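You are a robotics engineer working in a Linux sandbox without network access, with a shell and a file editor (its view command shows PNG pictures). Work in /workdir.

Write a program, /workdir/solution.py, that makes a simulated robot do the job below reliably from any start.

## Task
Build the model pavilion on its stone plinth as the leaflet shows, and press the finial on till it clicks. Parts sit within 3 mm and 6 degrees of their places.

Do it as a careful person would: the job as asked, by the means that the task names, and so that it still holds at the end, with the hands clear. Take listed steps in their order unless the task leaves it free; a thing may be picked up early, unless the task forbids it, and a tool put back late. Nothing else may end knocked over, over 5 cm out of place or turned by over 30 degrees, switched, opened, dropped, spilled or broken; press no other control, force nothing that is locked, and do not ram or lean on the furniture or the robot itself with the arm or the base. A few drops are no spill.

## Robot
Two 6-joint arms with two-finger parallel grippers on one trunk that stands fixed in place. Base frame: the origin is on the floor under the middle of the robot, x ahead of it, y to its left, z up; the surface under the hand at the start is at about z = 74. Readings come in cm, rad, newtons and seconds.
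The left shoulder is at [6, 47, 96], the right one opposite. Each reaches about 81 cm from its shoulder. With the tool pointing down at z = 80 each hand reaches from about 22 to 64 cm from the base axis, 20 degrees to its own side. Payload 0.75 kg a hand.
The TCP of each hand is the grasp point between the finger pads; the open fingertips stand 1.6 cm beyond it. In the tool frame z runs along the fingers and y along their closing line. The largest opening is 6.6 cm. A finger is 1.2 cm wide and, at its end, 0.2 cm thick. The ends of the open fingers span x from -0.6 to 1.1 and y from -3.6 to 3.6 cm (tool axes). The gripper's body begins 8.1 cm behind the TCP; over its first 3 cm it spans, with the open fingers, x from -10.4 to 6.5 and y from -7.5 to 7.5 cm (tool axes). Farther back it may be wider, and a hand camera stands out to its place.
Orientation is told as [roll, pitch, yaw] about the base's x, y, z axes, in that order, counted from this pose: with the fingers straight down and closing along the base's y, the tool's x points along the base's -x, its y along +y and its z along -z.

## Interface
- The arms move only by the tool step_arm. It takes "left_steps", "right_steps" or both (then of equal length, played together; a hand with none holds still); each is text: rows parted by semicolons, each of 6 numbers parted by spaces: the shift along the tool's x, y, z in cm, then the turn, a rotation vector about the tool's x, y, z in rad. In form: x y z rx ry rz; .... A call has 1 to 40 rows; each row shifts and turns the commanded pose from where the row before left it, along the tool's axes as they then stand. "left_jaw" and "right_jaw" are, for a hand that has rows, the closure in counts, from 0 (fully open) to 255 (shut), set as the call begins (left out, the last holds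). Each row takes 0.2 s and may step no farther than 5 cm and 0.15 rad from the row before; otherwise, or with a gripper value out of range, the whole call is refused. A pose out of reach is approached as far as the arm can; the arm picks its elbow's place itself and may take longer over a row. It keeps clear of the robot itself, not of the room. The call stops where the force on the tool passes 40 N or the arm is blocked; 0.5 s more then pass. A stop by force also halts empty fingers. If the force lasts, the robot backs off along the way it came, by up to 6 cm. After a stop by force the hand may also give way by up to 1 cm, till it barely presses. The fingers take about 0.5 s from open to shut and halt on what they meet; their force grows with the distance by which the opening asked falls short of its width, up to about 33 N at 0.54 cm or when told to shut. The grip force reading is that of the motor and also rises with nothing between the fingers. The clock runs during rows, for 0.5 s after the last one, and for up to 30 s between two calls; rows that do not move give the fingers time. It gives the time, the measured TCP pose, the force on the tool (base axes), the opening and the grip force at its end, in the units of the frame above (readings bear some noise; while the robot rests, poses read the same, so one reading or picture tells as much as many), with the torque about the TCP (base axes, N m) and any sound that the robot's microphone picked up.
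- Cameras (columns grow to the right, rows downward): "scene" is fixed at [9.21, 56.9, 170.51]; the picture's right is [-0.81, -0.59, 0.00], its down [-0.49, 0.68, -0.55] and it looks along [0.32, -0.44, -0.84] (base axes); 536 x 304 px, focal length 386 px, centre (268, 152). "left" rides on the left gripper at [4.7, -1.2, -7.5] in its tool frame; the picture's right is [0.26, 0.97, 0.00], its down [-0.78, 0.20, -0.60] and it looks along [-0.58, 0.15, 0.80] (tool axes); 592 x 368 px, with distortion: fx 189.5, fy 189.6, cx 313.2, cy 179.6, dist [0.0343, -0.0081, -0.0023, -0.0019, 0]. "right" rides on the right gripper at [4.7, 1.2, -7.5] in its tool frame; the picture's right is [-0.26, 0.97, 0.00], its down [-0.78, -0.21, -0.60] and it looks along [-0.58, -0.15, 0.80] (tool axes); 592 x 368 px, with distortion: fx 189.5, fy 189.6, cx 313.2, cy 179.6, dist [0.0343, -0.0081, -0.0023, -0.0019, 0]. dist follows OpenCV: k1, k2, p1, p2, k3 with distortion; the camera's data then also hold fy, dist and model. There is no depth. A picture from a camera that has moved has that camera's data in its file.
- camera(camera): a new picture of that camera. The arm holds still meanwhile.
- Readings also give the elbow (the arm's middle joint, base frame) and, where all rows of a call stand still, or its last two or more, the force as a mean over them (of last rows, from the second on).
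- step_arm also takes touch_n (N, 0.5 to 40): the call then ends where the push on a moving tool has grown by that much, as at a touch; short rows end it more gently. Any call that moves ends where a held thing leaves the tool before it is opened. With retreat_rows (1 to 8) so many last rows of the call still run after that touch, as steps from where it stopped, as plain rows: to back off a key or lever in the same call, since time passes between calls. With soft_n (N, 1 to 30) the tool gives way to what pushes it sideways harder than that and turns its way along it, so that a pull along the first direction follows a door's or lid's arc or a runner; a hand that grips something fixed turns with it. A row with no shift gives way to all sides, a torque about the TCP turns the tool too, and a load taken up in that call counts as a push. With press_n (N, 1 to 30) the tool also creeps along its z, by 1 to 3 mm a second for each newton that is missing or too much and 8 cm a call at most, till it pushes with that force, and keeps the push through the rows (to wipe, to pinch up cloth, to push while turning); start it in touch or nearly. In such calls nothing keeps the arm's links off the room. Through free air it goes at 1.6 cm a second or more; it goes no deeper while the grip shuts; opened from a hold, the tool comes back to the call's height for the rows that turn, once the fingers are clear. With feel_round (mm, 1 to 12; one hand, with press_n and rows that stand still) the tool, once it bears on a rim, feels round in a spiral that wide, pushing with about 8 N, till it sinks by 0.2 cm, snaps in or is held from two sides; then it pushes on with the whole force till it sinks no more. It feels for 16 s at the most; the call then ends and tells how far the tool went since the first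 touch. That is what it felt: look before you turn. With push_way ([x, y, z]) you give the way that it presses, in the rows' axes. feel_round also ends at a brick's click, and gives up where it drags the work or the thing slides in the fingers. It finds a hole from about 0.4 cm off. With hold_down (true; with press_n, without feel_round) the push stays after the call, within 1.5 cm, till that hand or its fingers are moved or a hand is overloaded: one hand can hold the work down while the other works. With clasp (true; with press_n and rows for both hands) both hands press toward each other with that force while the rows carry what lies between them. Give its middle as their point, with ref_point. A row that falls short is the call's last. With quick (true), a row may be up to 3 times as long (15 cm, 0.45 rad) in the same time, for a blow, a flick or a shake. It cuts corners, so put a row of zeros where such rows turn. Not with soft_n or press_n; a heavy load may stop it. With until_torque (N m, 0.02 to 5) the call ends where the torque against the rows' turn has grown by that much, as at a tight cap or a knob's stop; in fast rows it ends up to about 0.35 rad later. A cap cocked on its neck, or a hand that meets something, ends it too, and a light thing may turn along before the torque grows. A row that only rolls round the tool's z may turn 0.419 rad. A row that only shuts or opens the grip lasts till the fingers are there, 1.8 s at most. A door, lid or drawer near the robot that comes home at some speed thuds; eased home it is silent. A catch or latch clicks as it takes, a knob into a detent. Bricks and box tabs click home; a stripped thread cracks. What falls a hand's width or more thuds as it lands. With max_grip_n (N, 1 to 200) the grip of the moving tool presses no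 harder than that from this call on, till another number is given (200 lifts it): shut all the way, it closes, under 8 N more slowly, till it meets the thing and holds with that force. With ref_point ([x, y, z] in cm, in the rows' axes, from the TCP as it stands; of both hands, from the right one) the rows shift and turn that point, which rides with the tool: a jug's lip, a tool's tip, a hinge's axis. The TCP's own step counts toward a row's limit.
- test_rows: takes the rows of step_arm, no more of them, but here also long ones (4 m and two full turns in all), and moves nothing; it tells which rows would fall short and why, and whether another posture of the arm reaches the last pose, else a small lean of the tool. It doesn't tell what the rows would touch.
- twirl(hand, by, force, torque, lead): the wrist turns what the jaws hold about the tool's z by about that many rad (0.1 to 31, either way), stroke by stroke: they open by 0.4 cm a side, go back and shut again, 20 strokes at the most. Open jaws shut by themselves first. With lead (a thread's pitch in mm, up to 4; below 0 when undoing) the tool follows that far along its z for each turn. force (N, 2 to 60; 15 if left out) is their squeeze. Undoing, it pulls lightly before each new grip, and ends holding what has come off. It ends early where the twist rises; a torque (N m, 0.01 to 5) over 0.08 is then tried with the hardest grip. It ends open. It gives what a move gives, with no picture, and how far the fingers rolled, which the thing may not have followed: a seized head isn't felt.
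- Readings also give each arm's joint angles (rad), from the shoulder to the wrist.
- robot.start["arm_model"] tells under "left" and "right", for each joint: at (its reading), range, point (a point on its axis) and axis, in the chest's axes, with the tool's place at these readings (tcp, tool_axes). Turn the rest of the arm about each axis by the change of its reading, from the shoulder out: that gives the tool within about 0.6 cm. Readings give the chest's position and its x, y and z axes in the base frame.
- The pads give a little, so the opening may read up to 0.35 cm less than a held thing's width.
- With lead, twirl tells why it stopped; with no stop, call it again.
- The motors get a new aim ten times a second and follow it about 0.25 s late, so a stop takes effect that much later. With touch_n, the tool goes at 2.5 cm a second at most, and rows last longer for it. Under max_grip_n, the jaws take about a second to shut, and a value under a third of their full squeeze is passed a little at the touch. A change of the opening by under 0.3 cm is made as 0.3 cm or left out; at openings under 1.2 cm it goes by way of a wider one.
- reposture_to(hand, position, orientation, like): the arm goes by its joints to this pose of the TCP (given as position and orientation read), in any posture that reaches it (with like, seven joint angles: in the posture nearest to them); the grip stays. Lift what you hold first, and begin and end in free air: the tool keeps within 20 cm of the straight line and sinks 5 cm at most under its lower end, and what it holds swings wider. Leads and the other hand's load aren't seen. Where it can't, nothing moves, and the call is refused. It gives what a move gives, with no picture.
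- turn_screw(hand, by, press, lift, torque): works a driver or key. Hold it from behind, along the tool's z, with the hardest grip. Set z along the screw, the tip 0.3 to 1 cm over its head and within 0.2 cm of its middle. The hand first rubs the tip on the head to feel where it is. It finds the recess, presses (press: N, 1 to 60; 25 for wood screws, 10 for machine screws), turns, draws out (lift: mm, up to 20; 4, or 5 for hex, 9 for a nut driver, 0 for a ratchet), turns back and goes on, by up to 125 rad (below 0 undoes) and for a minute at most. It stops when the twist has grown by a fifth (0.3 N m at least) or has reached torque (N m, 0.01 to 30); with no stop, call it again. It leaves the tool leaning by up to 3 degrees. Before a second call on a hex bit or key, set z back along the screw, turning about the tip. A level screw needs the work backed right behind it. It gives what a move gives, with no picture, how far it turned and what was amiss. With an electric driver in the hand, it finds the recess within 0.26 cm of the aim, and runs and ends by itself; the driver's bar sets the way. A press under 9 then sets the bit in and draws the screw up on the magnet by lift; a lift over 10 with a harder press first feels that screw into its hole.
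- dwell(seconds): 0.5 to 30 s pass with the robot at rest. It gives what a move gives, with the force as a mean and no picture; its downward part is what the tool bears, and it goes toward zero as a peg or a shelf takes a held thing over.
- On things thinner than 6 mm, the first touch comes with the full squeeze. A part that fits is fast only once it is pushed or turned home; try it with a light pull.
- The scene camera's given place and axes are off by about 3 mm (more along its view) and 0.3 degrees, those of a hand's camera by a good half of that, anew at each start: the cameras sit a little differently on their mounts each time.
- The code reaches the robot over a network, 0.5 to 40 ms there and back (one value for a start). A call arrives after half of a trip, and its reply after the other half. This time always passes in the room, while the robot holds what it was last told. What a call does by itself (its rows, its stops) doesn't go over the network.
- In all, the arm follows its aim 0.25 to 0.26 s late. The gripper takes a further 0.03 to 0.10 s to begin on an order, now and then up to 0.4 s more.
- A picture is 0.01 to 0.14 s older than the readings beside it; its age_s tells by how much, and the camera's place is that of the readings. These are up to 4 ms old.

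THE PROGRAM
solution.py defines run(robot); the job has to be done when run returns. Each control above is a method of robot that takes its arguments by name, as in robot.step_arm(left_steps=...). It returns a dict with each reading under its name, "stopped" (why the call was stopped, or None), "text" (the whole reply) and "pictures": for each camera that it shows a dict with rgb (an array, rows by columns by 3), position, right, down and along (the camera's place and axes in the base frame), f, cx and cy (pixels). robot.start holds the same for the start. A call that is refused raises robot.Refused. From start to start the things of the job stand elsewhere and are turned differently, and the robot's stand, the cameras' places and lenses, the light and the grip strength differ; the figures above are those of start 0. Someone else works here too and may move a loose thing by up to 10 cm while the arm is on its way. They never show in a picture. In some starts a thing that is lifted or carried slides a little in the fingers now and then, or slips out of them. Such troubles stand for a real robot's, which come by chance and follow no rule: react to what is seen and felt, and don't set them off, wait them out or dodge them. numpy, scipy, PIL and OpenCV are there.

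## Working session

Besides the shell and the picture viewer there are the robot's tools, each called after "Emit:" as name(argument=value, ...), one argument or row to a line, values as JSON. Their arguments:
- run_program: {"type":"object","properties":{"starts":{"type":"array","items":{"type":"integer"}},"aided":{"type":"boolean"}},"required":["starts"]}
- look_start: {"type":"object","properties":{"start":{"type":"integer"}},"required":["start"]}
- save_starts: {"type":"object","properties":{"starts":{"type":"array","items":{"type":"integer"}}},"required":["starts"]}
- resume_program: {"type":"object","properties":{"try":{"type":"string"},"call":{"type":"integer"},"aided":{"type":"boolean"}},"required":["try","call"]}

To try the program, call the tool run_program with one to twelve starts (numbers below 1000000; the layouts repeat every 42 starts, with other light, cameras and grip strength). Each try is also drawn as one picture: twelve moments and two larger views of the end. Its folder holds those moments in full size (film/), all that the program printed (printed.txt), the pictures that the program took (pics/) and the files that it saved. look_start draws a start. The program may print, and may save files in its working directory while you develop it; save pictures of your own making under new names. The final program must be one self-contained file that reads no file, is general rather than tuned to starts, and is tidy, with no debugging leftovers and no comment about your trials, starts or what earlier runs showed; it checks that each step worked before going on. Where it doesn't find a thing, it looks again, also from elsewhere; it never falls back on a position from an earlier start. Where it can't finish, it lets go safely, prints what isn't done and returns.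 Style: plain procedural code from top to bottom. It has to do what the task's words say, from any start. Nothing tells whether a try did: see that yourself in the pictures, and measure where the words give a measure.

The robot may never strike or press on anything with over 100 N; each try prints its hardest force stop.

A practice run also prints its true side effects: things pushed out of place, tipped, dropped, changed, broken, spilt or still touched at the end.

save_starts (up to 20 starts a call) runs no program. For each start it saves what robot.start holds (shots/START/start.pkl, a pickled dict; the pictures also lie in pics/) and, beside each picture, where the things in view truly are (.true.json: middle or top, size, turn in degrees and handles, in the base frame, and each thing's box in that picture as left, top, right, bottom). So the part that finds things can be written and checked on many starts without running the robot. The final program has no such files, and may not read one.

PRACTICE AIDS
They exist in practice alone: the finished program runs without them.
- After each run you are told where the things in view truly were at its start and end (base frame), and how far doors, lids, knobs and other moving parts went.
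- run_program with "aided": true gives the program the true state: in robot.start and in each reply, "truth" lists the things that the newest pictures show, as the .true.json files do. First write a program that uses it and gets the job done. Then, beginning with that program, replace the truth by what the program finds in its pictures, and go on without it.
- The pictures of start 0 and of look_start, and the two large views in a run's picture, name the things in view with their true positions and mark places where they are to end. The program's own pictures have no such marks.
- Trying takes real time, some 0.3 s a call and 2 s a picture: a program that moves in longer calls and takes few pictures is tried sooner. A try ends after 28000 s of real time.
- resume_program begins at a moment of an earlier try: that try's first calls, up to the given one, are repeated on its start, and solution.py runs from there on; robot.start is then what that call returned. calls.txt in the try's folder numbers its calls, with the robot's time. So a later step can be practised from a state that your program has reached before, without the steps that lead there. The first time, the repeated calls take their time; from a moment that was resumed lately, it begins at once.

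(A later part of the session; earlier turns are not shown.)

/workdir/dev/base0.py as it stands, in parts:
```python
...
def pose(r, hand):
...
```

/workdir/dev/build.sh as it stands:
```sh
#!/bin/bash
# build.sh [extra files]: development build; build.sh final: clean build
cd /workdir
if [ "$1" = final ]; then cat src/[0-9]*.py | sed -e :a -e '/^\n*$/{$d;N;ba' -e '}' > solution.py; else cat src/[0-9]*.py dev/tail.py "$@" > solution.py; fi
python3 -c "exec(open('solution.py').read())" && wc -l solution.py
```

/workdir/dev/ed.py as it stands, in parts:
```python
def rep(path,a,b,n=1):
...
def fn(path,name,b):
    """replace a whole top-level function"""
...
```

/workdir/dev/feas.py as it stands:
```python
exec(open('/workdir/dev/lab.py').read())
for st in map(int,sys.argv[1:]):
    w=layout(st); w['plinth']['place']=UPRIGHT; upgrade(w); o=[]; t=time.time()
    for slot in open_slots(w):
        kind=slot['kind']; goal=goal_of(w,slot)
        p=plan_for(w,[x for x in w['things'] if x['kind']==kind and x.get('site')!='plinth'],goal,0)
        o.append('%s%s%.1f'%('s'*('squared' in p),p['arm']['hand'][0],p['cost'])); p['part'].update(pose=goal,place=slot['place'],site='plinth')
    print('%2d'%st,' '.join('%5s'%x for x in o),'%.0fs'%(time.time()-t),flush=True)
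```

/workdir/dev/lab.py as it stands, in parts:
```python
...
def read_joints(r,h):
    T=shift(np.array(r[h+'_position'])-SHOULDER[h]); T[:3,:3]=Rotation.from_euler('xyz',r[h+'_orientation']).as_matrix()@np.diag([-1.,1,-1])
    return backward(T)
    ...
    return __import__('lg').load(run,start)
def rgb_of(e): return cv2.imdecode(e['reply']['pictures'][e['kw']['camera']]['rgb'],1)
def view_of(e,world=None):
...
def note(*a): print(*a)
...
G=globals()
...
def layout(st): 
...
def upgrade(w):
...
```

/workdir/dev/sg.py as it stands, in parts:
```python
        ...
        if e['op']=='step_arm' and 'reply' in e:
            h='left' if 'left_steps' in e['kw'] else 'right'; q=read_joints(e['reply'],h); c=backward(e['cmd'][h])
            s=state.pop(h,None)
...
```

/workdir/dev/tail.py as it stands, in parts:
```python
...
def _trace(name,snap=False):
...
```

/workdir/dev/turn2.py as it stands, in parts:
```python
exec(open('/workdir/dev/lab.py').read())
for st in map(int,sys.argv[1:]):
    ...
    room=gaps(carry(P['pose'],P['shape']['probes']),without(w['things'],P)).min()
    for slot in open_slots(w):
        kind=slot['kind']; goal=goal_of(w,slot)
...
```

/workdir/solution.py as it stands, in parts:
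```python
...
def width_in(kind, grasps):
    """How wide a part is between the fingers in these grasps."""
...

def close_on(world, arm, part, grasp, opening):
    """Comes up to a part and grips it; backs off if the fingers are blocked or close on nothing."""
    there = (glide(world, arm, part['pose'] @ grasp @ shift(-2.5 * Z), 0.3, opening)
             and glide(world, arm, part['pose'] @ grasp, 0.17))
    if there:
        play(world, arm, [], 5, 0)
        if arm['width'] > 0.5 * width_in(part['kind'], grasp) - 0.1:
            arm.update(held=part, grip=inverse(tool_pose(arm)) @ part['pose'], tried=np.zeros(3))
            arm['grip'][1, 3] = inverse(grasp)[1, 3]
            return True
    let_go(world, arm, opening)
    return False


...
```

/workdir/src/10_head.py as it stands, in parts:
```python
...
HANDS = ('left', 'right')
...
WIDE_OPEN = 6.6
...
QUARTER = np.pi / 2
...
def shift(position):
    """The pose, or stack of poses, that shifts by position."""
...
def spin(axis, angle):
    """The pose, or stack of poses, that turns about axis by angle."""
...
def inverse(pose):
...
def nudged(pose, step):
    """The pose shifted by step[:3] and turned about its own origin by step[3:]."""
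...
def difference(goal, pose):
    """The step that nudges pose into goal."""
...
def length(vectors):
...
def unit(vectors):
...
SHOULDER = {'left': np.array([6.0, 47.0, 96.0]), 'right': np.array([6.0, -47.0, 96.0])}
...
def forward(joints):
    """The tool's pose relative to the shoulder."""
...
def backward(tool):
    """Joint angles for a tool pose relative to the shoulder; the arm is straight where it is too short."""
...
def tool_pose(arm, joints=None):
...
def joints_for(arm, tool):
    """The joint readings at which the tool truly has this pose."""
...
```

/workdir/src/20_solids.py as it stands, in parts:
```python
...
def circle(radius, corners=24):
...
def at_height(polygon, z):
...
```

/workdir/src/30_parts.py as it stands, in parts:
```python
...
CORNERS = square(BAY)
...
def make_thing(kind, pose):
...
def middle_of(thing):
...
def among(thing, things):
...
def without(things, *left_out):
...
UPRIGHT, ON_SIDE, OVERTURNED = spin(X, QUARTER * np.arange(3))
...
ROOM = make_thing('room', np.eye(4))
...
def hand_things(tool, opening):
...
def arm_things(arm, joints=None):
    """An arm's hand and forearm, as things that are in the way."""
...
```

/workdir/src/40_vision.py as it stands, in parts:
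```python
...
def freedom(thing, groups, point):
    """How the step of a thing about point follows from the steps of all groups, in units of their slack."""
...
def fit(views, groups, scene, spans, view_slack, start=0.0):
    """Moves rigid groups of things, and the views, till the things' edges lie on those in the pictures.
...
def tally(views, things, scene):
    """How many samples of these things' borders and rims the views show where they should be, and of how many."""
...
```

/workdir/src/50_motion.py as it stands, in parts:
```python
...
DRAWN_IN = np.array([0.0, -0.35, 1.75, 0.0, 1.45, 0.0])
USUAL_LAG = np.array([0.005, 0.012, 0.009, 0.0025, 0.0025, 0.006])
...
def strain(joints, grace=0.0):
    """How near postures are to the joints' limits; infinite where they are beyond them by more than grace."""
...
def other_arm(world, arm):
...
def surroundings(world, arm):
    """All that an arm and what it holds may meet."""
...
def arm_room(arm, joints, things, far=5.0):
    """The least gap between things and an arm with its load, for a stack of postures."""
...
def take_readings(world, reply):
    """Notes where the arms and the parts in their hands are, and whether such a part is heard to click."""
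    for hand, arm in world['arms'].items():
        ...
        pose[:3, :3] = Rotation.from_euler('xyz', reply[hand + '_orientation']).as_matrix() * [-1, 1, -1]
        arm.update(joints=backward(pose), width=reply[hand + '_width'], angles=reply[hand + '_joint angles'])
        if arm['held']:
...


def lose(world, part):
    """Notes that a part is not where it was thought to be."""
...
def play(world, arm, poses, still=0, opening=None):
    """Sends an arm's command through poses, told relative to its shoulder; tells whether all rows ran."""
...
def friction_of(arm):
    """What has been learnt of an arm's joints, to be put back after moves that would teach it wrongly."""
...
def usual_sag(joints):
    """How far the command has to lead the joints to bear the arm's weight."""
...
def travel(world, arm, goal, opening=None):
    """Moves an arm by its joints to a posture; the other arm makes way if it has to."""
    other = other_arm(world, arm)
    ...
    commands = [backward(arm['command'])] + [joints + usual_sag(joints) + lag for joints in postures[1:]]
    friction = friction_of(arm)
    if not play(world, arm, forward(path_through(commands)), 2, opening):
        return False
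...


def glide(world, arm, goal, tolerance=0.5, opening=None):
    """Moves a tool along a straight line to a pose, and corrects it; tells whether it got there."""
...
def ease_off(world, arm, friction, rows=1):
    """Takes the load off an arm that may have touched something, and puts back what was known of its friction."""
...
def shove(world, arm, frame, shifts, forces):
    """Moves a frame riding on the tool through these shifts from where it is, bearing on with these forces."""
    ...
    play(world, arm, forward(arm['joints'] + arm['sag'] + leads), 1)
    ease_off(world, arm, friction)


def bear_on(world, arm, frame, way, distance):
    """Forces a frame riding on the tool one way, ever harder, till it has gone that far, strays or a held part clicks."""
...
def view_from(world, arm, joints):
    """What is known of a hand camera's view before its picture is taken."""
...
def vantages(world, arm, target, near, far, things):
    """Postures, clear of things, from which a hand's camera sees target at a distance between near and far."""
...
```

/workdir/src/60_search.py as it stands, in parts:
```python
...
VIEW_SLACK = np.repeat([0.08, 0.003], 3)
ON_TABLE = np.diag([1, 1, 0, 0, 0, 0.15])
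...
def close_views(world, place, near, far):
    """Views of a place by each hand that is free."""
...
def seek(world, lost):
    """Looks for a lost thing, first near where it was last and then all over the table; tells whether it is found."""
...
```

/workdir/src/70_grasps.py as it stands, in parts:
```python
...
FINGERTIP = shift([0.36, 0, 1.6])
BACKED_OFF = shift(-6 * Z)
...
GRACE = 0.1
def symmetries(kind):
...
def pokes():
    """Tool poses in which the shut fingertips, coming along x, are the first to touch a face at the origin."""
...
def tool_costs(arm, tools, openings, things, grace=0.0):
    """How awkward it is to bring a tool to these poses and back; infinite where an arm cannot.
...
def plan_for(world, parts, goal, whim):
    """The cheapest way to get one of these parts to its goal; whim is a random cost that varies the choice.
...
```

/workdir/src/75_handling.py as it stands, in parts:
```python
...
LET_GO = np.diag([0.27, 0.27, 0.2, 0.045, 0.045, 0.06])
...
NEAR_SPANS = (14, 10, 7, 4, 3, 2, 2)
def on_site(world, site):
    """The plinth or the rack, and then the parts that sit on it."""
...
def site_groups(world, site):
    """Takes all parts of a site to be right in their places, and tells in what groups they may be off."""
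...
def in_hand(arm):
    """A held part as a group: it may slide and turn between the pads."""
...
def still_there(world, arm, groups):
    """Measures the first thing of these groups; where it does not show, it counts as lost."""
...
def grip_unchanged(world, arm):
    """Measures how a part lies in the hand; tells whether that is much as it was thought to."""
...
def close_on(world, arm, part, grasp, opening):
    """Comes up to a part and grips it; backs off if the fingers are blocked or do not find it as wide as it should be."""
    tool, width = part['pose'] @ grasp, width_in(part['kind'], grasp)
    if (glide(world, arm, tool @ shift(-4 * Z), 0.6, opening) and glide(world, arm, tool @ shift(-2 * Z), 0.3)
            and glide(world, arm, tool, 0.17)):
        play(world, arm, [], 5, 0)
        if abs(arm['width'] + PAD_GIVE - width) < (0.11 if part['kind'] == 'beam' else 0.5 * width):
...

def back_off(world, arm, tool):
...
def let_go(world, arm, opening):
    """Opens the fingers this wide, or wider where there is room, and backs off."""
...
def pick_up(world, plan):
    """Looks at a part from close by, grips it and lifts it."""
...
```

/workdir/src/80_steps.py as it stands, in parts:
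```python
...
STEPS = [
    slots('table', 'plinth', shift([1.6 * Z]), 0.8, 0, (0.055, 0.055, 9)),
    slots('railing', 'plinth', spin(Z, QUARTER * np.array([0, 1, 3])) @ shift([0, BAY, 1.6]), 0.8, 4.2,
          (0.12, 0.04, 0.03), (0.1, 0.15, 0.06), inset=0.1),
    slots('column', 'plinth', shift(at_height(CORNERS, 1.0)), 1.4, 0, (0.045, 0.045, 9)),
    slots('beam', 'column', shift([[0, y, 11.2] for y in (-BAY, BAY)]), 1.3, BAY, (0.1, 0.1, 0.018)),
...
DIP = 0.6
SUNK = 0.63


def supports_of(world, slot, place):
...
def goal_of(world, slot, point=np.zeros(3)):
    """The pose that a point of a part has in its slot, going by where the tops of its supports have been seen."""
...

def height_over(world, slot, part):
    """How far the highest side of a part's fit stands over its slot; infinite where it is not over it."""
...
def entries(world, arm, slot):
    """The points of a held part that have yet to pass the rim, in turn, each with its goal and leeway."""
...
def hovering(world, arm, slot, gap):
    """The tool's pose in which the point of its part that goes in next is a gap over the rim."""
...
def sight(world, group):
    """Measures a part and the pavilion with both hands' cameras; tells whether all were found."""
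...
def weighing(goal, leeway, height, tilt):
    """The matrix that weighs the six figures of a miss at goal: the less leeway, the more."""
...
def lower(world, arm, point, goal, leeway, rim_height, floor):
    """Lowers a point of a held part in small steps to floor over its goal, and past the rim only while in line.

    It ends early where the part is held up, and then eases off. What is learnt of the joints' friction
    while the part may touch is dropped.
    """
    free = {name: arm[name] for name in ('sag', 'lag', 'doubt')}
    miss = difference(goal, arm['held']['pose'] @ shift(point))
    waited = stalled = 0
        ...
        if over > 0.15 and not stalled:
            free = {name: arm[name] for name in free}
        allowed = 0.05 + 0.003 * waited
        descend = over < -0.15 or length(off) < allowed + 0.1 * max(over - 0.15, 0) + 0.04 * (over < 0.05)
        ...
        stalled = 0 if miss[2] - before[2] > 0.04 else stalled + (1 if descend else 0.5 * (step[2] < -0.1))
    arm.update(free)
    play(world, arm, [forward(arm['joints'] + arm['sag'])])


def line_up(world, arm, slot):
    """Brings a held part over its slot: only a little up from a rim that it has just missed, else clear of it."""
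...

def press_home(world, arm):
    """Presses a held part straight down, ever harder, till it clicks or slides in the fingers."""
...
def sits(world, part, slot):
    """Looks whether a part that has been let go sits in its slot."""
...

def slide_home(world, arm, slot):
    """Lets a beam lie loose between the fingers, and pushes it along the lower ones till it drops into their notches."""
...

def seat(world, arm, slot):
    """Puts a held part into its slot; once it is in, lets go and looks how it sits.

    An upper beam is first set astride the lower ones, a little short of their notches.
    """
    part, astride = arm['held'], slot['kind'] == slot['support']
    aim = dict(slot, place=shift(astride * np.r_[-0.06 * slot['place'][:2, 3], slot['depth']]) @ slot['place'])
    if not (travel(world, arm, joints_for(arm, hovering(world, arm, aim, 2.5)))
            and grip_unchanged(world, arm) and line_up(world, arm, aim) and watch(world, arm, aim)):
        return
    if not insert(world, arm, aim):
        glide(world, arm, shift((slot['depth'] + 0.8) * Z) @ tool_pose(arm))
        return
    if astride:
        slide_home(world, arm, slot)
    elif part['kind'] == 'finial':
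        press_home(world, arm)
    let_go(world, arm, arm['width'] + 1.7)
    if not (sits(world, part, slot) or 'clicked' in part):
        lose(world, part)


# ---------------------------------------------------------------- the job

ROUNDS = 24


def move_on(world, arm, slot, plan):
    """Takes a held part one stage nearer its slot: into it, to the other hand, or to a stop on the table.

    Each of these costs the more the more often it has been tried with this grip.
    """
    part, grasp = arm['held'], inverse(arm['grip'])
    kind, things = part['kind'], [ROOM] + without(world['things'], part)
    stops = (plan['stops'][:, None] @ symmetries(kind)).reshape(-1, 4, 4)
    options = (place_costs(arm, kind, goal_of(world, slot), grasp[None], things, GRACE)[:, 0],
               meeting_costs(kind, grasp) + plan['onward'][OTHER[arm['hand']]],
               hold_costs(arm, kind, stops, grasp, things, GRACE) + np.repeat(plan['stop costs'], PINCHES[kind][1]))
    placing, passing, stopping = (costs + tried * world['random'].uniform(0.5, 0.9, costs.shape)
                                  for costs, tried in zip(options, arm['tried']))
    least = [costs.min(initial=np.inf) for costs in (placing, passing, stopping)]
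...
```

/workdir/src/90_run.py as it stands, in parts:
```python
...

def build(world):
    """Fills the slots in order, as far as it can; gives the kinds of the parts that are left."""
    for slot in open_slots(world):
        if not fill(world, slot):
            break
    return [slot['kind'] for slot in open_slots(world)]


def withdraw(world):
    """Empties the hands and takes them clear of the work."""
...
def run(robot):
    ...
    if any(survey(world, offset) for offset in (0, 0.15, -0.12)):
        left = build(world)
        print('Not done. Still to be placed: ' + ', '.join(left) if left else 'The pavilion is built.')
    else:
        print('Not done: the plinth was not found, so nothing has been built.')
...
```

```bash
cd /workdir/dev; df -h /workdir | tail -1; cat > /tmp/p3.py <<'EOF'
exec(open('/workdir/dev/ed.py').read())
rep(80,"(0.12, 0.04, 0.03), (0.1, 0.15, 0.06), inset=0.1),","(0.2, 0.04, 0.03), (0.1, 0.15, 0.06), inset=0.25),")
rep(80,'''SUNK = 0.63
''','''SUNK = 0.63
HOME = 0.3
''')
fn(80,'height_over','''
def as_it_lies(slot, part):
    """A slot, turned to that of its symmetries which is nearest to how a part stands."""
    places = slot['place'] @ symmetries(part['kind'])
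    return dict(slot, place=max(places, key=lambda place: np.trace(place[:3, :3].T @ part['pose'][:3, :3])))


def height_over(world, slot, part):
    """How far the highest side of a part's fit stands over its slot; infinite where it is not over it."""
    goal = goal_of(world, turned_to(world, slot, part))
    miss = difference(part['pose'], goal)
    tilt = abs(goal[:3, 1] @ miss[3:]) if part['kind'] in ('railing', 'beam') else length(miss[3:5])
    note('  height', abs(miss[2]) + tilt * slot['reach'], miss * [10, 10, 10, 1000, 1000, 1000]) if length(miss) < 3 else 0
    return abs(miss[2]) + tilt * slot['reach'] if length(miss[:2]) < 0.6 and length(miss[3:]) < 0.2 else np.inf
''')
fn(80,'as_it_lies','''
def turned_to(world, slot, part):
    """A slot, in that of its symmetries which is nearest to how a part stands."""
    places = slot['place'] @ symmetries(part['kind'])
    return dict(slot, place=places[((world['plinth']['pose'] @ places)[:, :3, 0] @ part['pose'][:3, 0]).argmax()])
''')
fn(80,'watch','''
def approach(world, arm, slot):
    """Brings a held part high over its slot, and down to the rim on the side with most room; tells whether it is there."""
    things = without(surroundings(world, arm), *supports_of(world, slot, slot['place']))
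    asides = shift(at_height(np.vstack([circle(radius, 8) for radius in (0, 0.8, 1.6)]), 0))
    joints = joints_for(arm, asides[:, None] @ [hovering(world, arm, slot, gap) for gap in (0.8, 2.5, 4, 5.5)])
    levels = np.isfinite(strain(joints, GRACE)).cumprod(1).sum(1)
    best = (arm_room(arm, joints[:, 0], things, 1.5) + 10 * (levels > 1)).argmax()
    return (travel(world, arm, joints[best, max(levels[best] - 1, 1)]) and grip_unchanged(world, arm)
            and all(glide(world, arm, asides[best] @ hovering(world, arm, slot, gap), 0.3 * gap) for gap in (3, 1)))


def watch(world, worker, tool, group, slot):
    """Brings the other hand's camera to where it best shows a part at its slot, out of the worker's way to a tool pose."""
    watcher, part = other_arm(world, worker), group[0][0]
    groups = [group] + site_groups(world, 'plinth')
    things = surroundings(world, watcher) + arm_things(worker, joints_for(worker, tool))
    things += hand_things(tool @ BACKED_OFF, WIDE_OPEN) + hand_things(shift(3 * Z) @ tool, worker['width'])
    own = view_from(world, worker, worker['joints'])
    postures = np.vstack([vantages(world, watcher, part['pose'][:3, 3], near, 1.4 * near, things)[:12]
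                          for near in (11, 15, 21, 29)])[:32]
    rows = []
    for point in np.outer([1, -1], slot['reach'] * X):
        goal = goal_of(world, slot, point)
        supports = [freedom(thing, groups, goal[:3, 3]) for thing in supports_of(world, slot, slot['place'] @ shift(point))]
        rows += list(weighing(goal, slot['leeways'][0], 0.5, 1).T @ (freedom(part, groups, goal[:3, 3]) - np.mean(supports, 0)))
    rows = np.pad(rows, ((0, 0), (0, 12)))

    def doubt(joints):
        _, information = fit([dict(own), view_from(world, watcher, joints)], groups, world['things'], (0,), 4 * VIEW_SLACK)
        return np.trace(rows @ np.linalg.solve(information + np.eye(len(information)), rows.T))

    return any(travel(world, watcher, joints, WIDE_OPEN) for joints in sorted(postures, key=doubt)[:4])
''')
rep(80,"    free = {name: arm[name] for name in ('sag', 'lag', 'doubt')}\n","    friction = friction_of(arm)\n")
rep(80,"            free = {name: arm[name] for name in free}\n","            friction = friction_of(arm)\n")
rep(80,'''    arm.update(free)
    play(world, arm, [forward(arm['joints'] + arm['sag'])])
''','''    ease_off(world, arm, friction)
''')
rep(80,'''    It ends early where the part is held up, and then eases off. What is learnt of the joints' friction
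    while the part may touch is dropped.
''','''    It ends early where the part is held up.
''')
fn(80,'insert','''
def lay_in(world, arm, slot, point, goal, leeway):
    """Brings down the second end of a held part; a railing is slid against the far end of its slot for that."""
    if slot['kind'] == 'railing':
        way = -np.sign(point[0]) * goal[:3, 0]
        slide = max(way @ (goal - arm['held']['pose'] @ shift(point))[:3, 3], 0.15) * way
        shove(world, arm, arm['grip'] @ shift(point), slide - np.outer([0.05, 0.05, 0.05, 0.3, 0.6, 0.6], Z),
              2.5 * way - np.outer([0, 0, 0, 1, 4, 4], Z))
    else:
        lower(world, arm, point, goal, leeway, slot['depth'], 0.06)


def insert(world, arm, slot):
    """Works a held part into its slot, end by end and with a look after each move; tells whether it may be let go.

    What stays on the rim is raised and tried again, aimed off by a growing scatter.
    """
    part, misses, lowered, laid = arm['held'], 0, False, False
    for _ in range(18):
        if 'clicked' in part or not sight(world, in_hand(arm)):
            break
        ways = entries(world, arm, slot)
        begun = len(ways) < len(slot['leeways'])
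        if not ways or (begun and laid):
            return True
        point, goal, leeway = ways[0]
        miss = difference(goal, part['pose'] @ shift(point))
        note('  insert', len(ways), lowered, point[0], miss @ weighing(goal, [0.005, 0.005, 5e-5], 10, 1000))
        laid = begun
        if begun:
            lay_in(world, arm, slot, point, goal, leeway)
        elif lowered or length(miss * [1, 1, 0, 8, 8, 5]) > 0.4:
            misses, lowered = misses + lowered, False
            line_up(world, arm, slot)
        else:
            aside = shift(world['random'].normal(0, min(0.012 * misses, 0.05), 3) * [1, 1, 0])
            lower(world, arm, point, aside @ goal, leeway, slot['depth'], slot['depth'] - 0.36 if ways[1:] else 0.06)
            lowered = True
    return 'clicked' in part
''')
fn(80,'press_home','')
fn(80,'sits','''
def check(world, part, slot):
    """Looks where a part that is free of the hands has come to rest; where it does not show, it counts as lost."""
    part['pose'] = nudged(part['pose'], 0.5 * difference(goal_of(world, slot), part['pose']))
    if not (sight(world, ([part], LET_GO)) or 'clicked' in part):
        lose(world, part)
''')
fn(80,'slide_home','')
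fn(80,'seat','''
def seat(world, arm, slot):
    """Puts a held part into its slot; once it is in, lets go and looks how it sits.

    An upper beam is only set astride the lower ones, a little short of their notches.
    """
    part, astride = arm['held'], slot['kind'] == slot['support']
    aim = dict(slot, place=shift(astride * np.r_[-0.1 * slot['place'][:2, 3], slot['depth']]) @ slot['place'])
    if not (approach(world, arm, aim) and watch(world, arm, goal_of(world, aim) @ inverse(arm['grip']), in_hand(arm), aim)):
        return
    if not insert(world, arm, aim):
        for rise in slot['depth'] + 0.8, 3.5 * (slot['support'] == 'plinth'):
            glide(world, arm, shift(rise * Z) @ tool_pose(arm))
        return
    if part['kind'] == 'finial':
        bear_on(world, arm, arm['grip'], -Z, 1.2)
    let_go(world, arm, arm['width'] + 1.7)
    part['nudges'] = 0
    check(world, part, aim)


# ---------------------------------------------------------------- pushing with the fingertips

def touch_for(world, slot, part):
    """Where a beam or railing that lies on its slot's rim has to be pushed: a pose in its frame, with x the way."""
    ends = np.outer([1, -1], slot['reach'] * X) + 0.8 * Z
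    misses = np.array([(inverse(goal_of(world, slot, end)) @ part['pose'] @ shift(end))[:3, 3] for end in ends])
    heights = np.abs(misses[:, 2]) / slot['depth']
    high, raised, astride = heights.argmax(), heights > 0.5 * heights.max(), slot['kind'] == slot['support']
    if (part['kind'] not in ('railing', 'beam') or np.abs(misses).max() > 2 or (heights.min() > 0.7 and not astride)
            or part['pose'][2, 2] * slot['place'][2, 2] < 0.95):
        return None
    if part['kind'] == 'railing' or heights[high] > 1.5:
        side = np.sign(ends[high, 0] if part['kind'] == 'railing' else misses[high, 0])
        return shift([side * part['shape']['points'][:, 0].max(), 0, 0.8]) @ spin(Z, QUARTER * (1 + side))
    side = np.sign(misses[raised, 1].mean())
    return shift([0.5 * ends[raised, 0].mean(), 0.8 * side, 0.8]) @ spin(Z, -QUARTER * side)


def nudge(world, part, slot):
    """Pushes a part that lies on its slot's rim so that it drops in; tells whether there was a way to try."""
    slot = turned_to(world, slot, part)
    touch = touch_for(world, slot, part)
    part['nudges'] = part.get('nudges', 0) + 1
    if touch is None or part['nudges'] > 6:
        return False
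    readies, arms = touch @ shift(-0.6 * X) @ pokes(), list(world['arms'].values())
    costs = np.array([tool_costs(arm, part['pose'] @ readies, 0, [ROOM] + world['things']) for arm in arms])
    which, best = np.unravel_index((costs + world['random'].uniform(0, 0.1, costs.shape)).argmin(), costs.shape)
    arm, ready, group = arms[which], readies[best], ([part], LET_GO)
    if np.isinf(costs.min()) or not travel(world, arm, joints_for(arm, part['pose'] @ ready @ BACKED_OFF), 0):
        return False
    if not (watch(world, arm, part['pose'] @ ready, group, slot) and sight(world, group)):
        lose(world, part)
    elif height_over(world, slot, part) > HOME:
        tool, way = part['pose'] @ ready, (part['pose'] @ touch)[:3, 0]
        if come_up(world, arm, tool):
            distance = way @ (goal_of(world, slot) @ touch @ pokes()[best] - tool_pose(arm))[:3, 3] + 0.35
            note('  nudge', touch[:3, 3], touch[:3, 0], distance)
            shove(world, arm, FINGERTIP, np.outer(np.linspace(0.3, distance, 8), way), np.zeros(3))
        back_off(world, arm, tool)
        check(world, part, slot)
    return True


def pull_plinth(world, arm, way, distance):
    """Hooks a hand's shut fingertips into the plinth's nearest hole and pulls; gives the shift that this has made."""
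    plinth = world['plinth']
    holes = shift(at_height(CORNERS, 2.4)) @ spin(Y, QUARTER)
    hooks = holes[((plinth['pose'] @ holes)[:, :3, 3] @ way).argmax()] @ pokes()
    costs = tool_costs(arm, shift(Z) @ plinth['pose'] @ hooks, 0, [ROOM] + world['things']) + 10 * hooks[:, 2, 2]
    hook, groups = hooks[costs.argmin()], [([plinth], ON_TABLE)]
    if not (np.isfinite(costs.min()) and travel(world, arm, joints_for(arm, plinth['pose'] @ hook @ BACKED_OFF), 0)
            and still_there(world, arm, groups)):
        return np.zeros(3)
    before = plinth['pose']
    if come_up(world, arm, shift(0.5 * Z) @ before @ hook):
        shove(world, arm, FINGERTIP, -np.outer([0.4, 0.8, 1.2], Z), np.zeros(3))
        bear_on(world, arm, FINGERTIP, way, distance)
        plinth['pose'] = shift(((tool_pose(arm) - before @ hook) @ FINGERTIP)[:3, 3] * [1, 1, 0]) @ before
    back_off(world, arm, tool_pose(arm))
    still_there(world, arm, groups)
    return (plinth['pose'] - before)[:3, 3]
''')
s=open('/workdir/src/80_steps.py').read()
i=s.index('# ---------------------------------------------------------------- the job')
open('/workdir/src/80_steps.py','w').write(s[:i]); open('/workdir/src/85_job.py','w').write(s[i:])
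rep(85,'ROUNDS = 24','ROUNDS = 32')
fn(85,'fill','''
def loose_parts(world, kind):
    """The parts of a kind that are still to be placed; any that lie on the pavilion have to go first."""
    parts = [thing for thing in world['things'] if thing['kind'] == kind and thing.get('site') != 'plinth']
    return [part for part in parts if np.abs((inverse(world['plinth']['pose']) @ part['pose'])[:2, 3]).max() < 8.2] or parts


def fill(world, slot):
    """Gets a part into a slot, going on from whatever has become of it; tells whether one sits there."""
    kind, plan, baffled = slot['kind'], None, 0
    for count in range(ROUNDS):
        for thing in world['lost']:
            if thing['kind'] in (kind, 'plinth') and not any(seek(world, thing) for _ in range(3)):
                return False
        holders, parts = [arm for arm in world['arms'].values() if arm['held']], loose_parts(world, kind)
        for part in parts:
            if not holders and ('clicked' in part if kind == 'finial' else height_over(world, slot, part) <= HOME):
                part.update(site='plinth', place=slot['place'], pose=world['plinth']['pose'] @ slot['place'])
                return True
        with contextlib.suppress(Slipped):
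            if holders:
                move_on(world, holders[0], slot, plan)
            elif not nudge(world, parts[0], slot):
                plan = plan_for(world, parts, goal_of(world, slot), 0.2 * count)
                if np.isfinite(plan['cost']):
                    pick_up(world, plan)
                elif baffled < 2:
                    baffled += 1
                    lose(world, plan['part'])
                else:
                    break
    return False
''')
fn(85,'open_slots','''
def open_slots(world, steps):
    """The slots of these steps that are still to be filled, in the leaflet's order and the far ones of each first."""
    base = world['plinth']['pose']
    shoulder = min(SHOULDER.values(), key=lambda point: length(point - base[:3, 3]))
    return [slot for step in steps
            for slot in sorted(step, key=lambda slot: -length((base @ slot['place'])[:3, 3] - shoulder))
            if not any(np.allclose(thing['place'], slot['place']) for thing in on_site(world, 'plinth'))]


def effort(world, pose):
    """What the whole job would cost, were the plinth in this pose."""
    plinth, total = dict(world['plinth'], pose=pose), 0
    world = dict(world, plinth=plinth, things=[plinth] + without(world['things'], world['plinth']))
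    for slot in open_slots(world, STEPS):
        goal, parts = pose @ slot['place'], loose_parts(world, slot['kind'])
        if parts:
            plan = plan_for(world, parts, goal, 0)
            total += min(plan['cost'], 20)
            world['things'] = without(world['things'], plan['part'])
        world['things'].append(dict(make_thing(slot['kind'], goal), site='plinth', place=slot['place']))
    return total


def draw_nearer(world):
    """Draws the plinth a little toward the robot, if that brings its slots within much easier reach."""
    plinth, wanted = world['plinth'], -3.6 * X
    if effort(world, plinth['pose']) < effort(world, shift(wanted) @ plinth['pose']) + 6:
        return
    for hand in HANDS * 2:
        way = unit((SHOULDER[hand] - plinth['pose'][:3, 3]) * [1, 1, 0])
        if wanted @ way > 0.8 and (among(plinth, world['things']) or seek(world, plinth)):
            wanted = wanted - pull_plinth(world, world['arms'][hand], way, wanted @ way)


def misplaced(world):
    """Looks the pavilion over from all sides; gives the parts that do not show in their places."""
    base, *parts = on_site(world, 'plinth')
    views = close_views(world, (middle_of(base) + middle_of(parts[-1])) / 2, 20, 28)
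    fit(views, site_groups(world, 'plinth'), world['things'], NEAR_SPANS[2:], 4 * VIEW_SLACK)
    tallies = [tally(views, [part], world['things']) for part in parts]
    note('  inspect', *['%s %.2f/%d' % (part['kind'], good / max(count, 1), count) for part, (good, count) in zip(parts, tallies)])
    return [part for part, (good, count) in zip(parts, tallies) if (good + 10) / (count + 10) < 0.4]


def reopen(world, part):
    """Frees a seated part's slot again, if a closer search shows where the part is."""
    lose(world, part)
    if seek(world, part):
        del part['site']
    else:
        world['lost'], world['things'] = without(world['lost'], part), world['things'] + [part]
''')
fn(90,'build','''
def build(world):
    """Fills the slots in order as far as it can, and looks the base over before it is roofed in."""
    draw_nearer(world)
    if all(fill(world, slot) for slot in open_slots(world, STEPS[:3])):
        for part in misplaced(world):
            reopen(world, part)
        all(fill(world, slot) for slot in open_slots(world, STEPS))
''')
rep(90,'''        left = build(world)
        print('Not done. Still to be placed: ' + ', '.join(left) if left else 'The pavilion is built.')
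''','''        build(world)
        left = [each['kind'] for each in open_slots(world, STEPS) or misplaced(world)]
        print('Not done. Not seen in place: ' + ', '.join(left) if left else 'The pavilion is built.')
''')
EOF
python3 /tmp/p3.py; sed -i 's/open_slots(w)/open_slots(w,STEPS)/' feas.py turn2.py
cat > x1.py <<'EOF'
for _n in 'bear_on shove lay_in approach check pull_plinth effort misplaced reopen survey travel glide measure close_on let_go watch lower line_up insert seek find_in plan_for slanting_pick lose set_aside'.split(): _trace(_n)
for _n in 'fill pick_up hand_over put_down seat nudge'.split(): _trace(_n,True)
EOF
cat s.py lg.py
```

```text
/dev/vda        252G  3.2G   78G   4% /
"""s.py run starts: one line per slot: what happened"""
import sys,pickle,glob,re
run=int(sys.argv[1]); sts=sys.argv[2:] or sorted((f.split('start')[1].split('/')[0] for f in glob.glob('/workdir/runs/%03d_start*/calls.txt'%run)),key=int)
for st in sts:
    L=__import__('lg').load(run,st); o=''; cur=''
    for e in L:
        if 'reply' in e:
            if e['reply'].get('stopped'): cur+='!'
            if re.search('thud|snap|pop',e['reply']['text']): cur+='<%s>'%re.search('thud|snap|pop',e['reply']['text'])[0]
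        if e['op']!='note': continue
        t=e['text']; m=re.match(r'(\w+)\[(\d+)\] (.*)-> (\S+)',t)
        if t.startswith('  insert'): ways=t.split()[1]
        if not m: continue
        f,n,a,r=m.groups(); c={'pick_up':'p','hand_over':'h','put_down':'d','seek':'k','lose':'L','set_aside':'A','seat':'.','press_home':'_'}.get(f)
        if f=='lower': cur+='v' if ways=='1' else 'w'
        if f=='line_up' and cur[-1:] in('v','w','^'): cur+='^'
        if f=='insert' and r=='False': cur+='I'
        if f=='travel' and r=='False': cur+='T'
        if c: cur+=c.upper() if r=='False' else c
        if f=='fill': o+=' %s%s:%s%s'%(a[:2],n,cur,'' if r=='True' else ' FAIL'); cur=''
    print(st+'|'+o,cur)
import glob,pickle
def load(run,st):
    d='/workdir/runs/%03d_start%s/'%(int(run),st); parts=sorted(glob.glob(d+'log.part*')) or [d+'log.pkl']
    return pickle.loads(b''.join(open(p,'rb').read() for p in parts))Traceback (most recent call last):
  File "/tmp/p3.py", line 242, in <module>
    fn(85,'open_slots','''
    ~~^^^^^^^^^^^^^^^^^^^^
    def open_slots(world, steps):
    ^^^^^^^^^^^^^^^^^^^^^^^^^^^^^
    ...<49 lines>...
            world['lost'], world['things'] = without(world['lost'], part), world['things'] + [part]
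            ^^^^^^^^^^^^^^^^^^^^^^^^^^^^^^^^^^^^^^^^^^^^^^^^^^^^^^^^^^^^^^^^^^^^^^^^^^^^^^^^^^^^^^^
    ''')
    ^^^^
  File "<string>", line 8, in fn
AssertionError: open_slots
```

```bash
cd /workdir/dev; python3 - <<'EOF'
s=open('/tmp/p3.py').read()
i=s.index("fn(85,'open_slots'")
exec(open('/workdir/dev/ed.py').read())
exec(s[i:].replace("fn(85,'open_slots'","fn(90,'open_slots'"))
rep(75,'''def close_on(world, arm, part, grasp, opening):''','''def come_up(world, arm, tool, opening=None):
    """Brings a tool that is backed off from a pose up to it, ever more exactly; tells whether it got there."""
    return (glide(world, arm, tool @ shift(-4 * Z), 0.6, opening) and glide(world, arm, tool @ shift(-2 * Z), 0.3)
            and glide(world, arm, tool, 0.17))


def close_on(world, arm, part, grasp, opening):''')
rep(75,'''    tool, width = part['pose'] @ grasp, width_in(part['kind'], grasp)
    if (glide(world, arm, tool @ shift(-4 * Z), 0.6, opening) and glide(world, arm, tool @ shift(-2 * Z), 0.3)
            and glide(world, arm, tool, 0.17)):
''','''    width = width_in(part['kind'], grasp)
    if come_up(world, arm, part['pose'] @ grasp, opening):
''')
EOF
python3 - <<'EOF'
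s=open('/workdir/dev/s.py').read()
s=s.replace("'press_home':'_'}","'bear_on':'_','nudge':'n','pull_plinth':'u','reopen':'R'}").replace("        if f=='lower'","        if f=='nudge' and r=='False': continue\n        if f=='lay_in' and 'railing' in a: cur+='s'\n        if f=='lower'")
open('/workdir/dev/s.py','w').write(s)
EOF
./build.sh dev/x1.py; python3 -m pyflakes ../solution.py 2>&1 | head; ls /workdir/runs | tail -12; du -sh /workdir/runs
```

```text
2205 solution.py
python3.13: No module named pyflakes
030_start18
030_start2
030_start4
030_start9
031_start1
031_start10
031_start15
031_start18
031_start19
031_start20
031_start21
031_start4
1.4G	/workdir/runs
```

```bash
cd /workdir/dev; cat > dry.py <<'EOF'
"""dry.py starts: the whole job on a kinematic robot, without pictures"""
exec(open('/workdir/dev/lab.py').read())
class Sim:
    Refused=ValueError
    def __init__(s,w):
        s.w=w; s.g=np.random.default_rng(0); s.lag=np.array([5.5,13,10,2.5,2.5,6.5])*1e-3; s.n=0
        s.q={h:DRAWN_IN.copy() for h in HANDS}; s.c={h:forward(DRAWN_IN) for h in HANDS}; s.o={h:6.6 for h in HANDS}; s.width=0
    def r(s):
        o={'stopped':None,'text':s.__dict__.pop('text','')}; s.n+=1
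        for h in HANDS:
            T=forward(s.q[h]); o|={h+'_position':T[:3,3]+SHOULDER[h],h+'_orientation':Rotation.from_matrix(T[:3,:3]*[-1,1,-1]).as_euler('xyz'),h+'_width':s.o[h],h+'_joint angles':list(np.insert((s.q[h]/.00153).round(),2,0))}
        return o
    def reposture_to(s,**k): return s.r()
    def camera(s,camera): s.n+=1; return {'pictures':{camera:{'rgb':np.zeros((368,592,3),np.uint8)}}}
    def step_arm(s,**k):
        h='left' if 'left_steps' in k else 'right'
        if h+'_jaw' in k: s.o[h]=max(6.6*(1-k[h+'_jaw']/255),s.width)
        for r in k[h+'_steps'].split(';'):
            r=np.array(r.split(),float); assert length(r[:3])<5 and length(r[3:])<.15
            s.c[h]=s.c[h]@nudged(np.eye(4),r); a=backward(nudged(s.c[h],np.r_[s.g.normal(0,.02,3),0,0,0]))-usual_sag(s.q[h])*1.2; s.q[h]=np.clip(s.q[h],a-s.lag,a+s.lag)
        return s.r()
OUT=[]
def wrap(name,pre=None,post=None):
    f=G[name]
    def g(*a):
        if pre: pre(*a)
        r=f(*a)
        if post: post(r,*a)
        return r
    G[name]=g
def note(*a): pass
def measure(w,arms,groups,vs):
    w['robot'].n+=len(arms); p=groups[0][0][0]
    if groups[0][1] is LET_GO: p['pose']=p['true']
    return np.ones(1+len(arms))
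def seek(w,lost):
    OUT.append('k'); w['lost'],w['things']=without(w['lost'],lost),w['things']+[lost]; return True
def pre_check(w,p,slot):
    g=goal_of(w,slot); p['true']=g
    if p['kind']=='railing' and not p['nudges']: p['true']=g@shift([.4,0,.4])@spin(Y,-.095)
wrap('check',pre_check)
wrap('close_on',lambda w,a,p,g,o:setattr(w['robot'],'width',float(width_in(p['kind'],g))-.09),lambda r,w,*a:setattr(w['robot'],'width',0))
wrap('bear_on',lambda w,*a:setattr(w['robot'],'text','heard: snap'))
for n,c in {'pick_up':'p','hand_over':'h','put_down':'d','set_aside':'A','seat':'.','lower':'v','lay_in':'s','pull_plinth':'u','approach':'a','insert':'i'}.items(): wrap(n,None,lambda r,*a,c=c:OUT.append(c.upper() if r is False else c))
wrap('nudge',None,lambda r,w,p,s:OUT.append('n' if r else 'N'*(touch_for(w,turned_to(w,s,p),p) is not None)))
wrap('travel',None,lambda r,*a:OUT.append('T'*(not r)))
wrap('fill',lambda w,s:OUT.append(' %s%d:'%(s['kind'][:2],w['robot'].n)),lambda r,*a:OUT.append('' if r else 'FAIL'))
_m=misplaced
def misplaced(w): return _m(w)[:1]
for st in map(int,sys.argv[1:]):
    w=layout(st); w['plinth']['place']=UPRIGHT; upgrade(w); w['robot']=Sim(w); OUT.clear(); t=time.time(); P=w['plinth']['pose']; w.setdefault('lost',[])
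    for h,a in w['arms'].items(): a.update(command=forward(DRAWN_IN),sag=np.zeros(6),lag=USUAL_LAG,doubt=(0.3*USUAL_LAG[:,None,None])**2*np.eye(2),fixed=False,held=None,drift=np.eye(4))
    take_readings(w,w['robot'].r()); build(w); withdraw(w)
    print(st,''.join(OUT),w['robot'].n,(w['plinth']['pose']-P)[:2,3],'%.0fs'%(time.time()-t),flush=True)
EOF
(timeout 550 python3 dry.py 9 19 > /tmp/t1.txt 2>&1 &  timeout 550 python3 dry.py 18 15 > /tmp/t2.txt 2>&1; wait); cat /tmp/t1.txt /tmp/t2.txt
```

```text
9 uuuu ta63:pavi. ra100:pavsvsvsvsvsvsI.havsvsvsvsvsvsI.avsvsvsvsvsvsI.avsvsvsvsvsvsI.havsvsvsvsvsvsI.avsvsvsvsvsvsI.havsvsvsvsvsvsI.avsvsvsvsvsvsI.avsvsvsvsvsvsI.havsvsvsvsvsvsI.avsvsvsvsvsvsI.havsvsvsvsvsvsI.avsvsvsvsvsvsI.avsvsvsvsvsvsI.havsvsvsvsvsvsI.avsvsvsvsvsvsI.havsvsvsvsvsvsI.avsvsvsvsvsvsI.avsvsvsvsvsvsI.havsvsvsvsvsvsI.avsvsvsvsvsvsI.avsvsvsvsvsvsI.hFAILdA 3137 [-3.472 -0.026] 51s
19 uuuu ta64:pdpavi. ra121:pavsvsvsvsvsvsI.avsvsvsvsvsvsI.avsvsvsvsvsvsI.avsvsvsvsvsvsI.avsvsvsvsvsvsI.dAkpavsvsvsvsvsvsI.avsvsvsvsvsvsI.avsvsvsvsvsvsI.avsvsvsvsvsvsI.avsvsvsvsvsvsI.dAkpavsvsvsvsvsvsI.avsvsvsvsvsvsI.avsvsvsvsvsvsI.avsvsvsvsvsvsI.avsvsvsvsvsvsI.dAkpavsvsvsvsvsvsI.avsvsvsvsvsvsI.avsvsvsvsvsvsI.avsvsvsvsvsvsI.avsvsvsvsvsvsI.dAkpavsvsvsvsvsvsI.avsvsvsvsvsvsI.avsvsvsvsvsvsI.FAILdA 3137 [-4.166 -0.634] 36s
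18 uuuu ta63:pavi. ra101:pavsvsvsvsvsvsI.avsvsvsvsvsvsI.avsvsvsvsvsvsI.avsvsvsvsvsvsI.avsvsvsvsvsvsI.dAkpavsvsvsvsvsvsI.avsvsvsvsvsvsI.avsvsvsvsvsvsI.avsvsvsvsvsvsI.havsvsvsvsvsvsI.havsvsvsvsvsvsI.avsvsvsvsvsvsI.avsvsvsvsvsvsI.avsvsvsvsvsvsI.avsvsvsvsvsvsI.dAkpavsvsvsvsvsvsI.avsvsvsvsvsvsI.avsvsvsvsvsvsI.avsvsvsvsvsvsI.havsvsvsvsvsvsI.havsvsvsvsvsvsI.avsvsvsvsvsvsI.avsvsvsvsvsvsI.FAILdA 3153 [-3.5    0.014] 47s
15  ta1:pavi. ra38:pavsvsvsvsvsvsI.avsvsvsvsvsvsI.avsvsvsvsvsvsI.avsvsvsvsvsvsI.avsvsvsvsvsvsI.dAkpavsvsvsvsvsvsI.avsvsvsvsvsvsI.aTvsvsvsvsvsvsI.avsvsvsvsvsvsI.havsvsvsvsvsvsI.avsvsvsvsvsvsI.havsvsvsvsvsvsI.avsvsvsvsvsvsI.aTvsvsvsvsvsvsI.avsvsvsvsvsvsI.havsvsvsvsvsvsI.avsvsvsvsvsvsI.havsvsvsvsvsvsI.avsvsvsvsvsvsI.avsvsvsvsvsvsI.avsvsvsvsvsvsI.avsvsvsvsvsvsI.dAkpavsvsvsvsvsvsI.FAILdA 3040 [0. 0.] 43s
```

```bash
cd /workdir/dev; python3 - <<'EOF'
s=open('dry.py').read()
s=s.replace("_m=misplaced","_s=shove\ndef shove(w,a,f,s,forces): _s(w,a,f,s,0*forces)\n_m=misplaced")
open('dry.py','w').write(s)
EOF
(timeout 550 python3 dry.py 9 19 21 10 > /tmp/t1.txt 2>&1 &  timeout 550 python3 dry.py 18 15 20 26 > /tmp/t2.txt 2>&1; wait); cat /tmp/t1.txt /tmp/t2.txt | cut -c1-600
```

```text
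9 uuuu ta63:pavi. ra100:pavsi.n ra157:pavsi.Npavsi.Npavsi.Npavsi.Npavsi.Npavsi.Npavsi.Npavsi.Npavsi.Npavsi.Npavsi.Npavsi.Npavsi.Npavsi.Npavsi.Npavsi.FAIL 830 [-3.472 -0.026] 32s
19 uuuu ta64:pdpavi. ra121:pavsi.Npavsi.Npavsi.Npavsi.Npavsi.Npavsi.Npavsi.Npavsi.Npavsi.Npavsi.Npavsi.Npavsi.Npavsi.Npavsi.Npavsi.Npavsi.FAIL 769 [-4.166 -0.634] 24s
21 uuu ta50:pavi. ra86:pavsi.n ra151:pavsi.Npavsi.Npavsi.Npavsi.Npavsi.Npavsi.Npavsi.Npavsi.Npavsi.Npavsi.Npavsi.Npavsi.Npavsi.Npavsi.Npavsi.Npavsi.FAIL 821 [-3.925 -0.608] 25s
10  ta1:pavi. ra42:phavsi.n ra120:phavsi.n ra198:phavsi.n co276:phavi. co334:phavi. co394:pavi. co438:phavi.k co521: be521:pavi. be562:phavi. be621:phavvsi.n be702:phavvsi.n la788:pavi. la826:pavi. sm864:pavi. fi901:pavi. 947 [0. 0.] 66s
18 uuuu ta63:pavi. ra101:pavsi.Npavsi.Npavsi.Npavsi.Npavsi.Npavsi.Npavsi.Npavsi.Npavsi.Npavsi.Npavsi.Npavsi.Npavsi.Npavsi.Npavsi.Npavsi.FAIL 756 [-3.5    0.014] 28s
15  ta1:pavi. ra38:pavsi.n ra103:pavsi.n ra165:phavsi.n co243:pavi. co284:pavi. co326:pavi. co368:pavi.k co432: be432:pavi. be470:phavi. be527:pavvsi.n be600:pavvsi.n la667:pavi. la706:pavi. sm746:pavi. fi785:pavi. 830 [0. 0.] 64s
20  ta1:pavi. ra38:pavsi.Npavsi.Npavsi.Npavsi.Npavsi.Npavsi.Npavsi.Npavsi.Npavsi.Npavsi.Npavsi.Npavsi.Npavsi.Npavsi.Npavsi.Npavsi.FAIL 705 [0. 0.] 27s
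26 uuuu ta63:pavi. ra101:pavsi.Npavsi.Npavsi.Npavsi.Npavsi.Npavsi.Npavsi.Npavsi.Npavsi.Npavsi.Npavsi.Npavsi.Npavsi.Npavsi.Npavsi.Npavsi.FAIL 753 [-3.571  0.115] 25s
```

```bash
cd /workdir/dev; python3 sk.py 31 15 784 807
```

```text
[ 30.737 -31.042  77.787] [-0.101  0.214 -0.972] 0.7246376811594203 4.5437116622924805
[ 30.612 -30.641  75.733] [ 0.012  0.026 -1.   ] 0.83 -0.36
[ 30.564 -30.625  75.653] [-0.916 -0.402  0.004] 0.56 -0.53
[ 30.622 -30.546  75.71 ] [ 0.006 -0.001  1.   ] 0.64 0.62
[ 30.663 -30.76   75.584] [ 0.919  0.393 -0.009] 0.56 -0.53
[ 30.685 -30.482  75.703] [ 0.423 -0.906  0.019] 0.72 -0.45
[ 30.707 -30.664  75.591] [-0.404  0.914 -0.02 ] 0.62 -0.47
```

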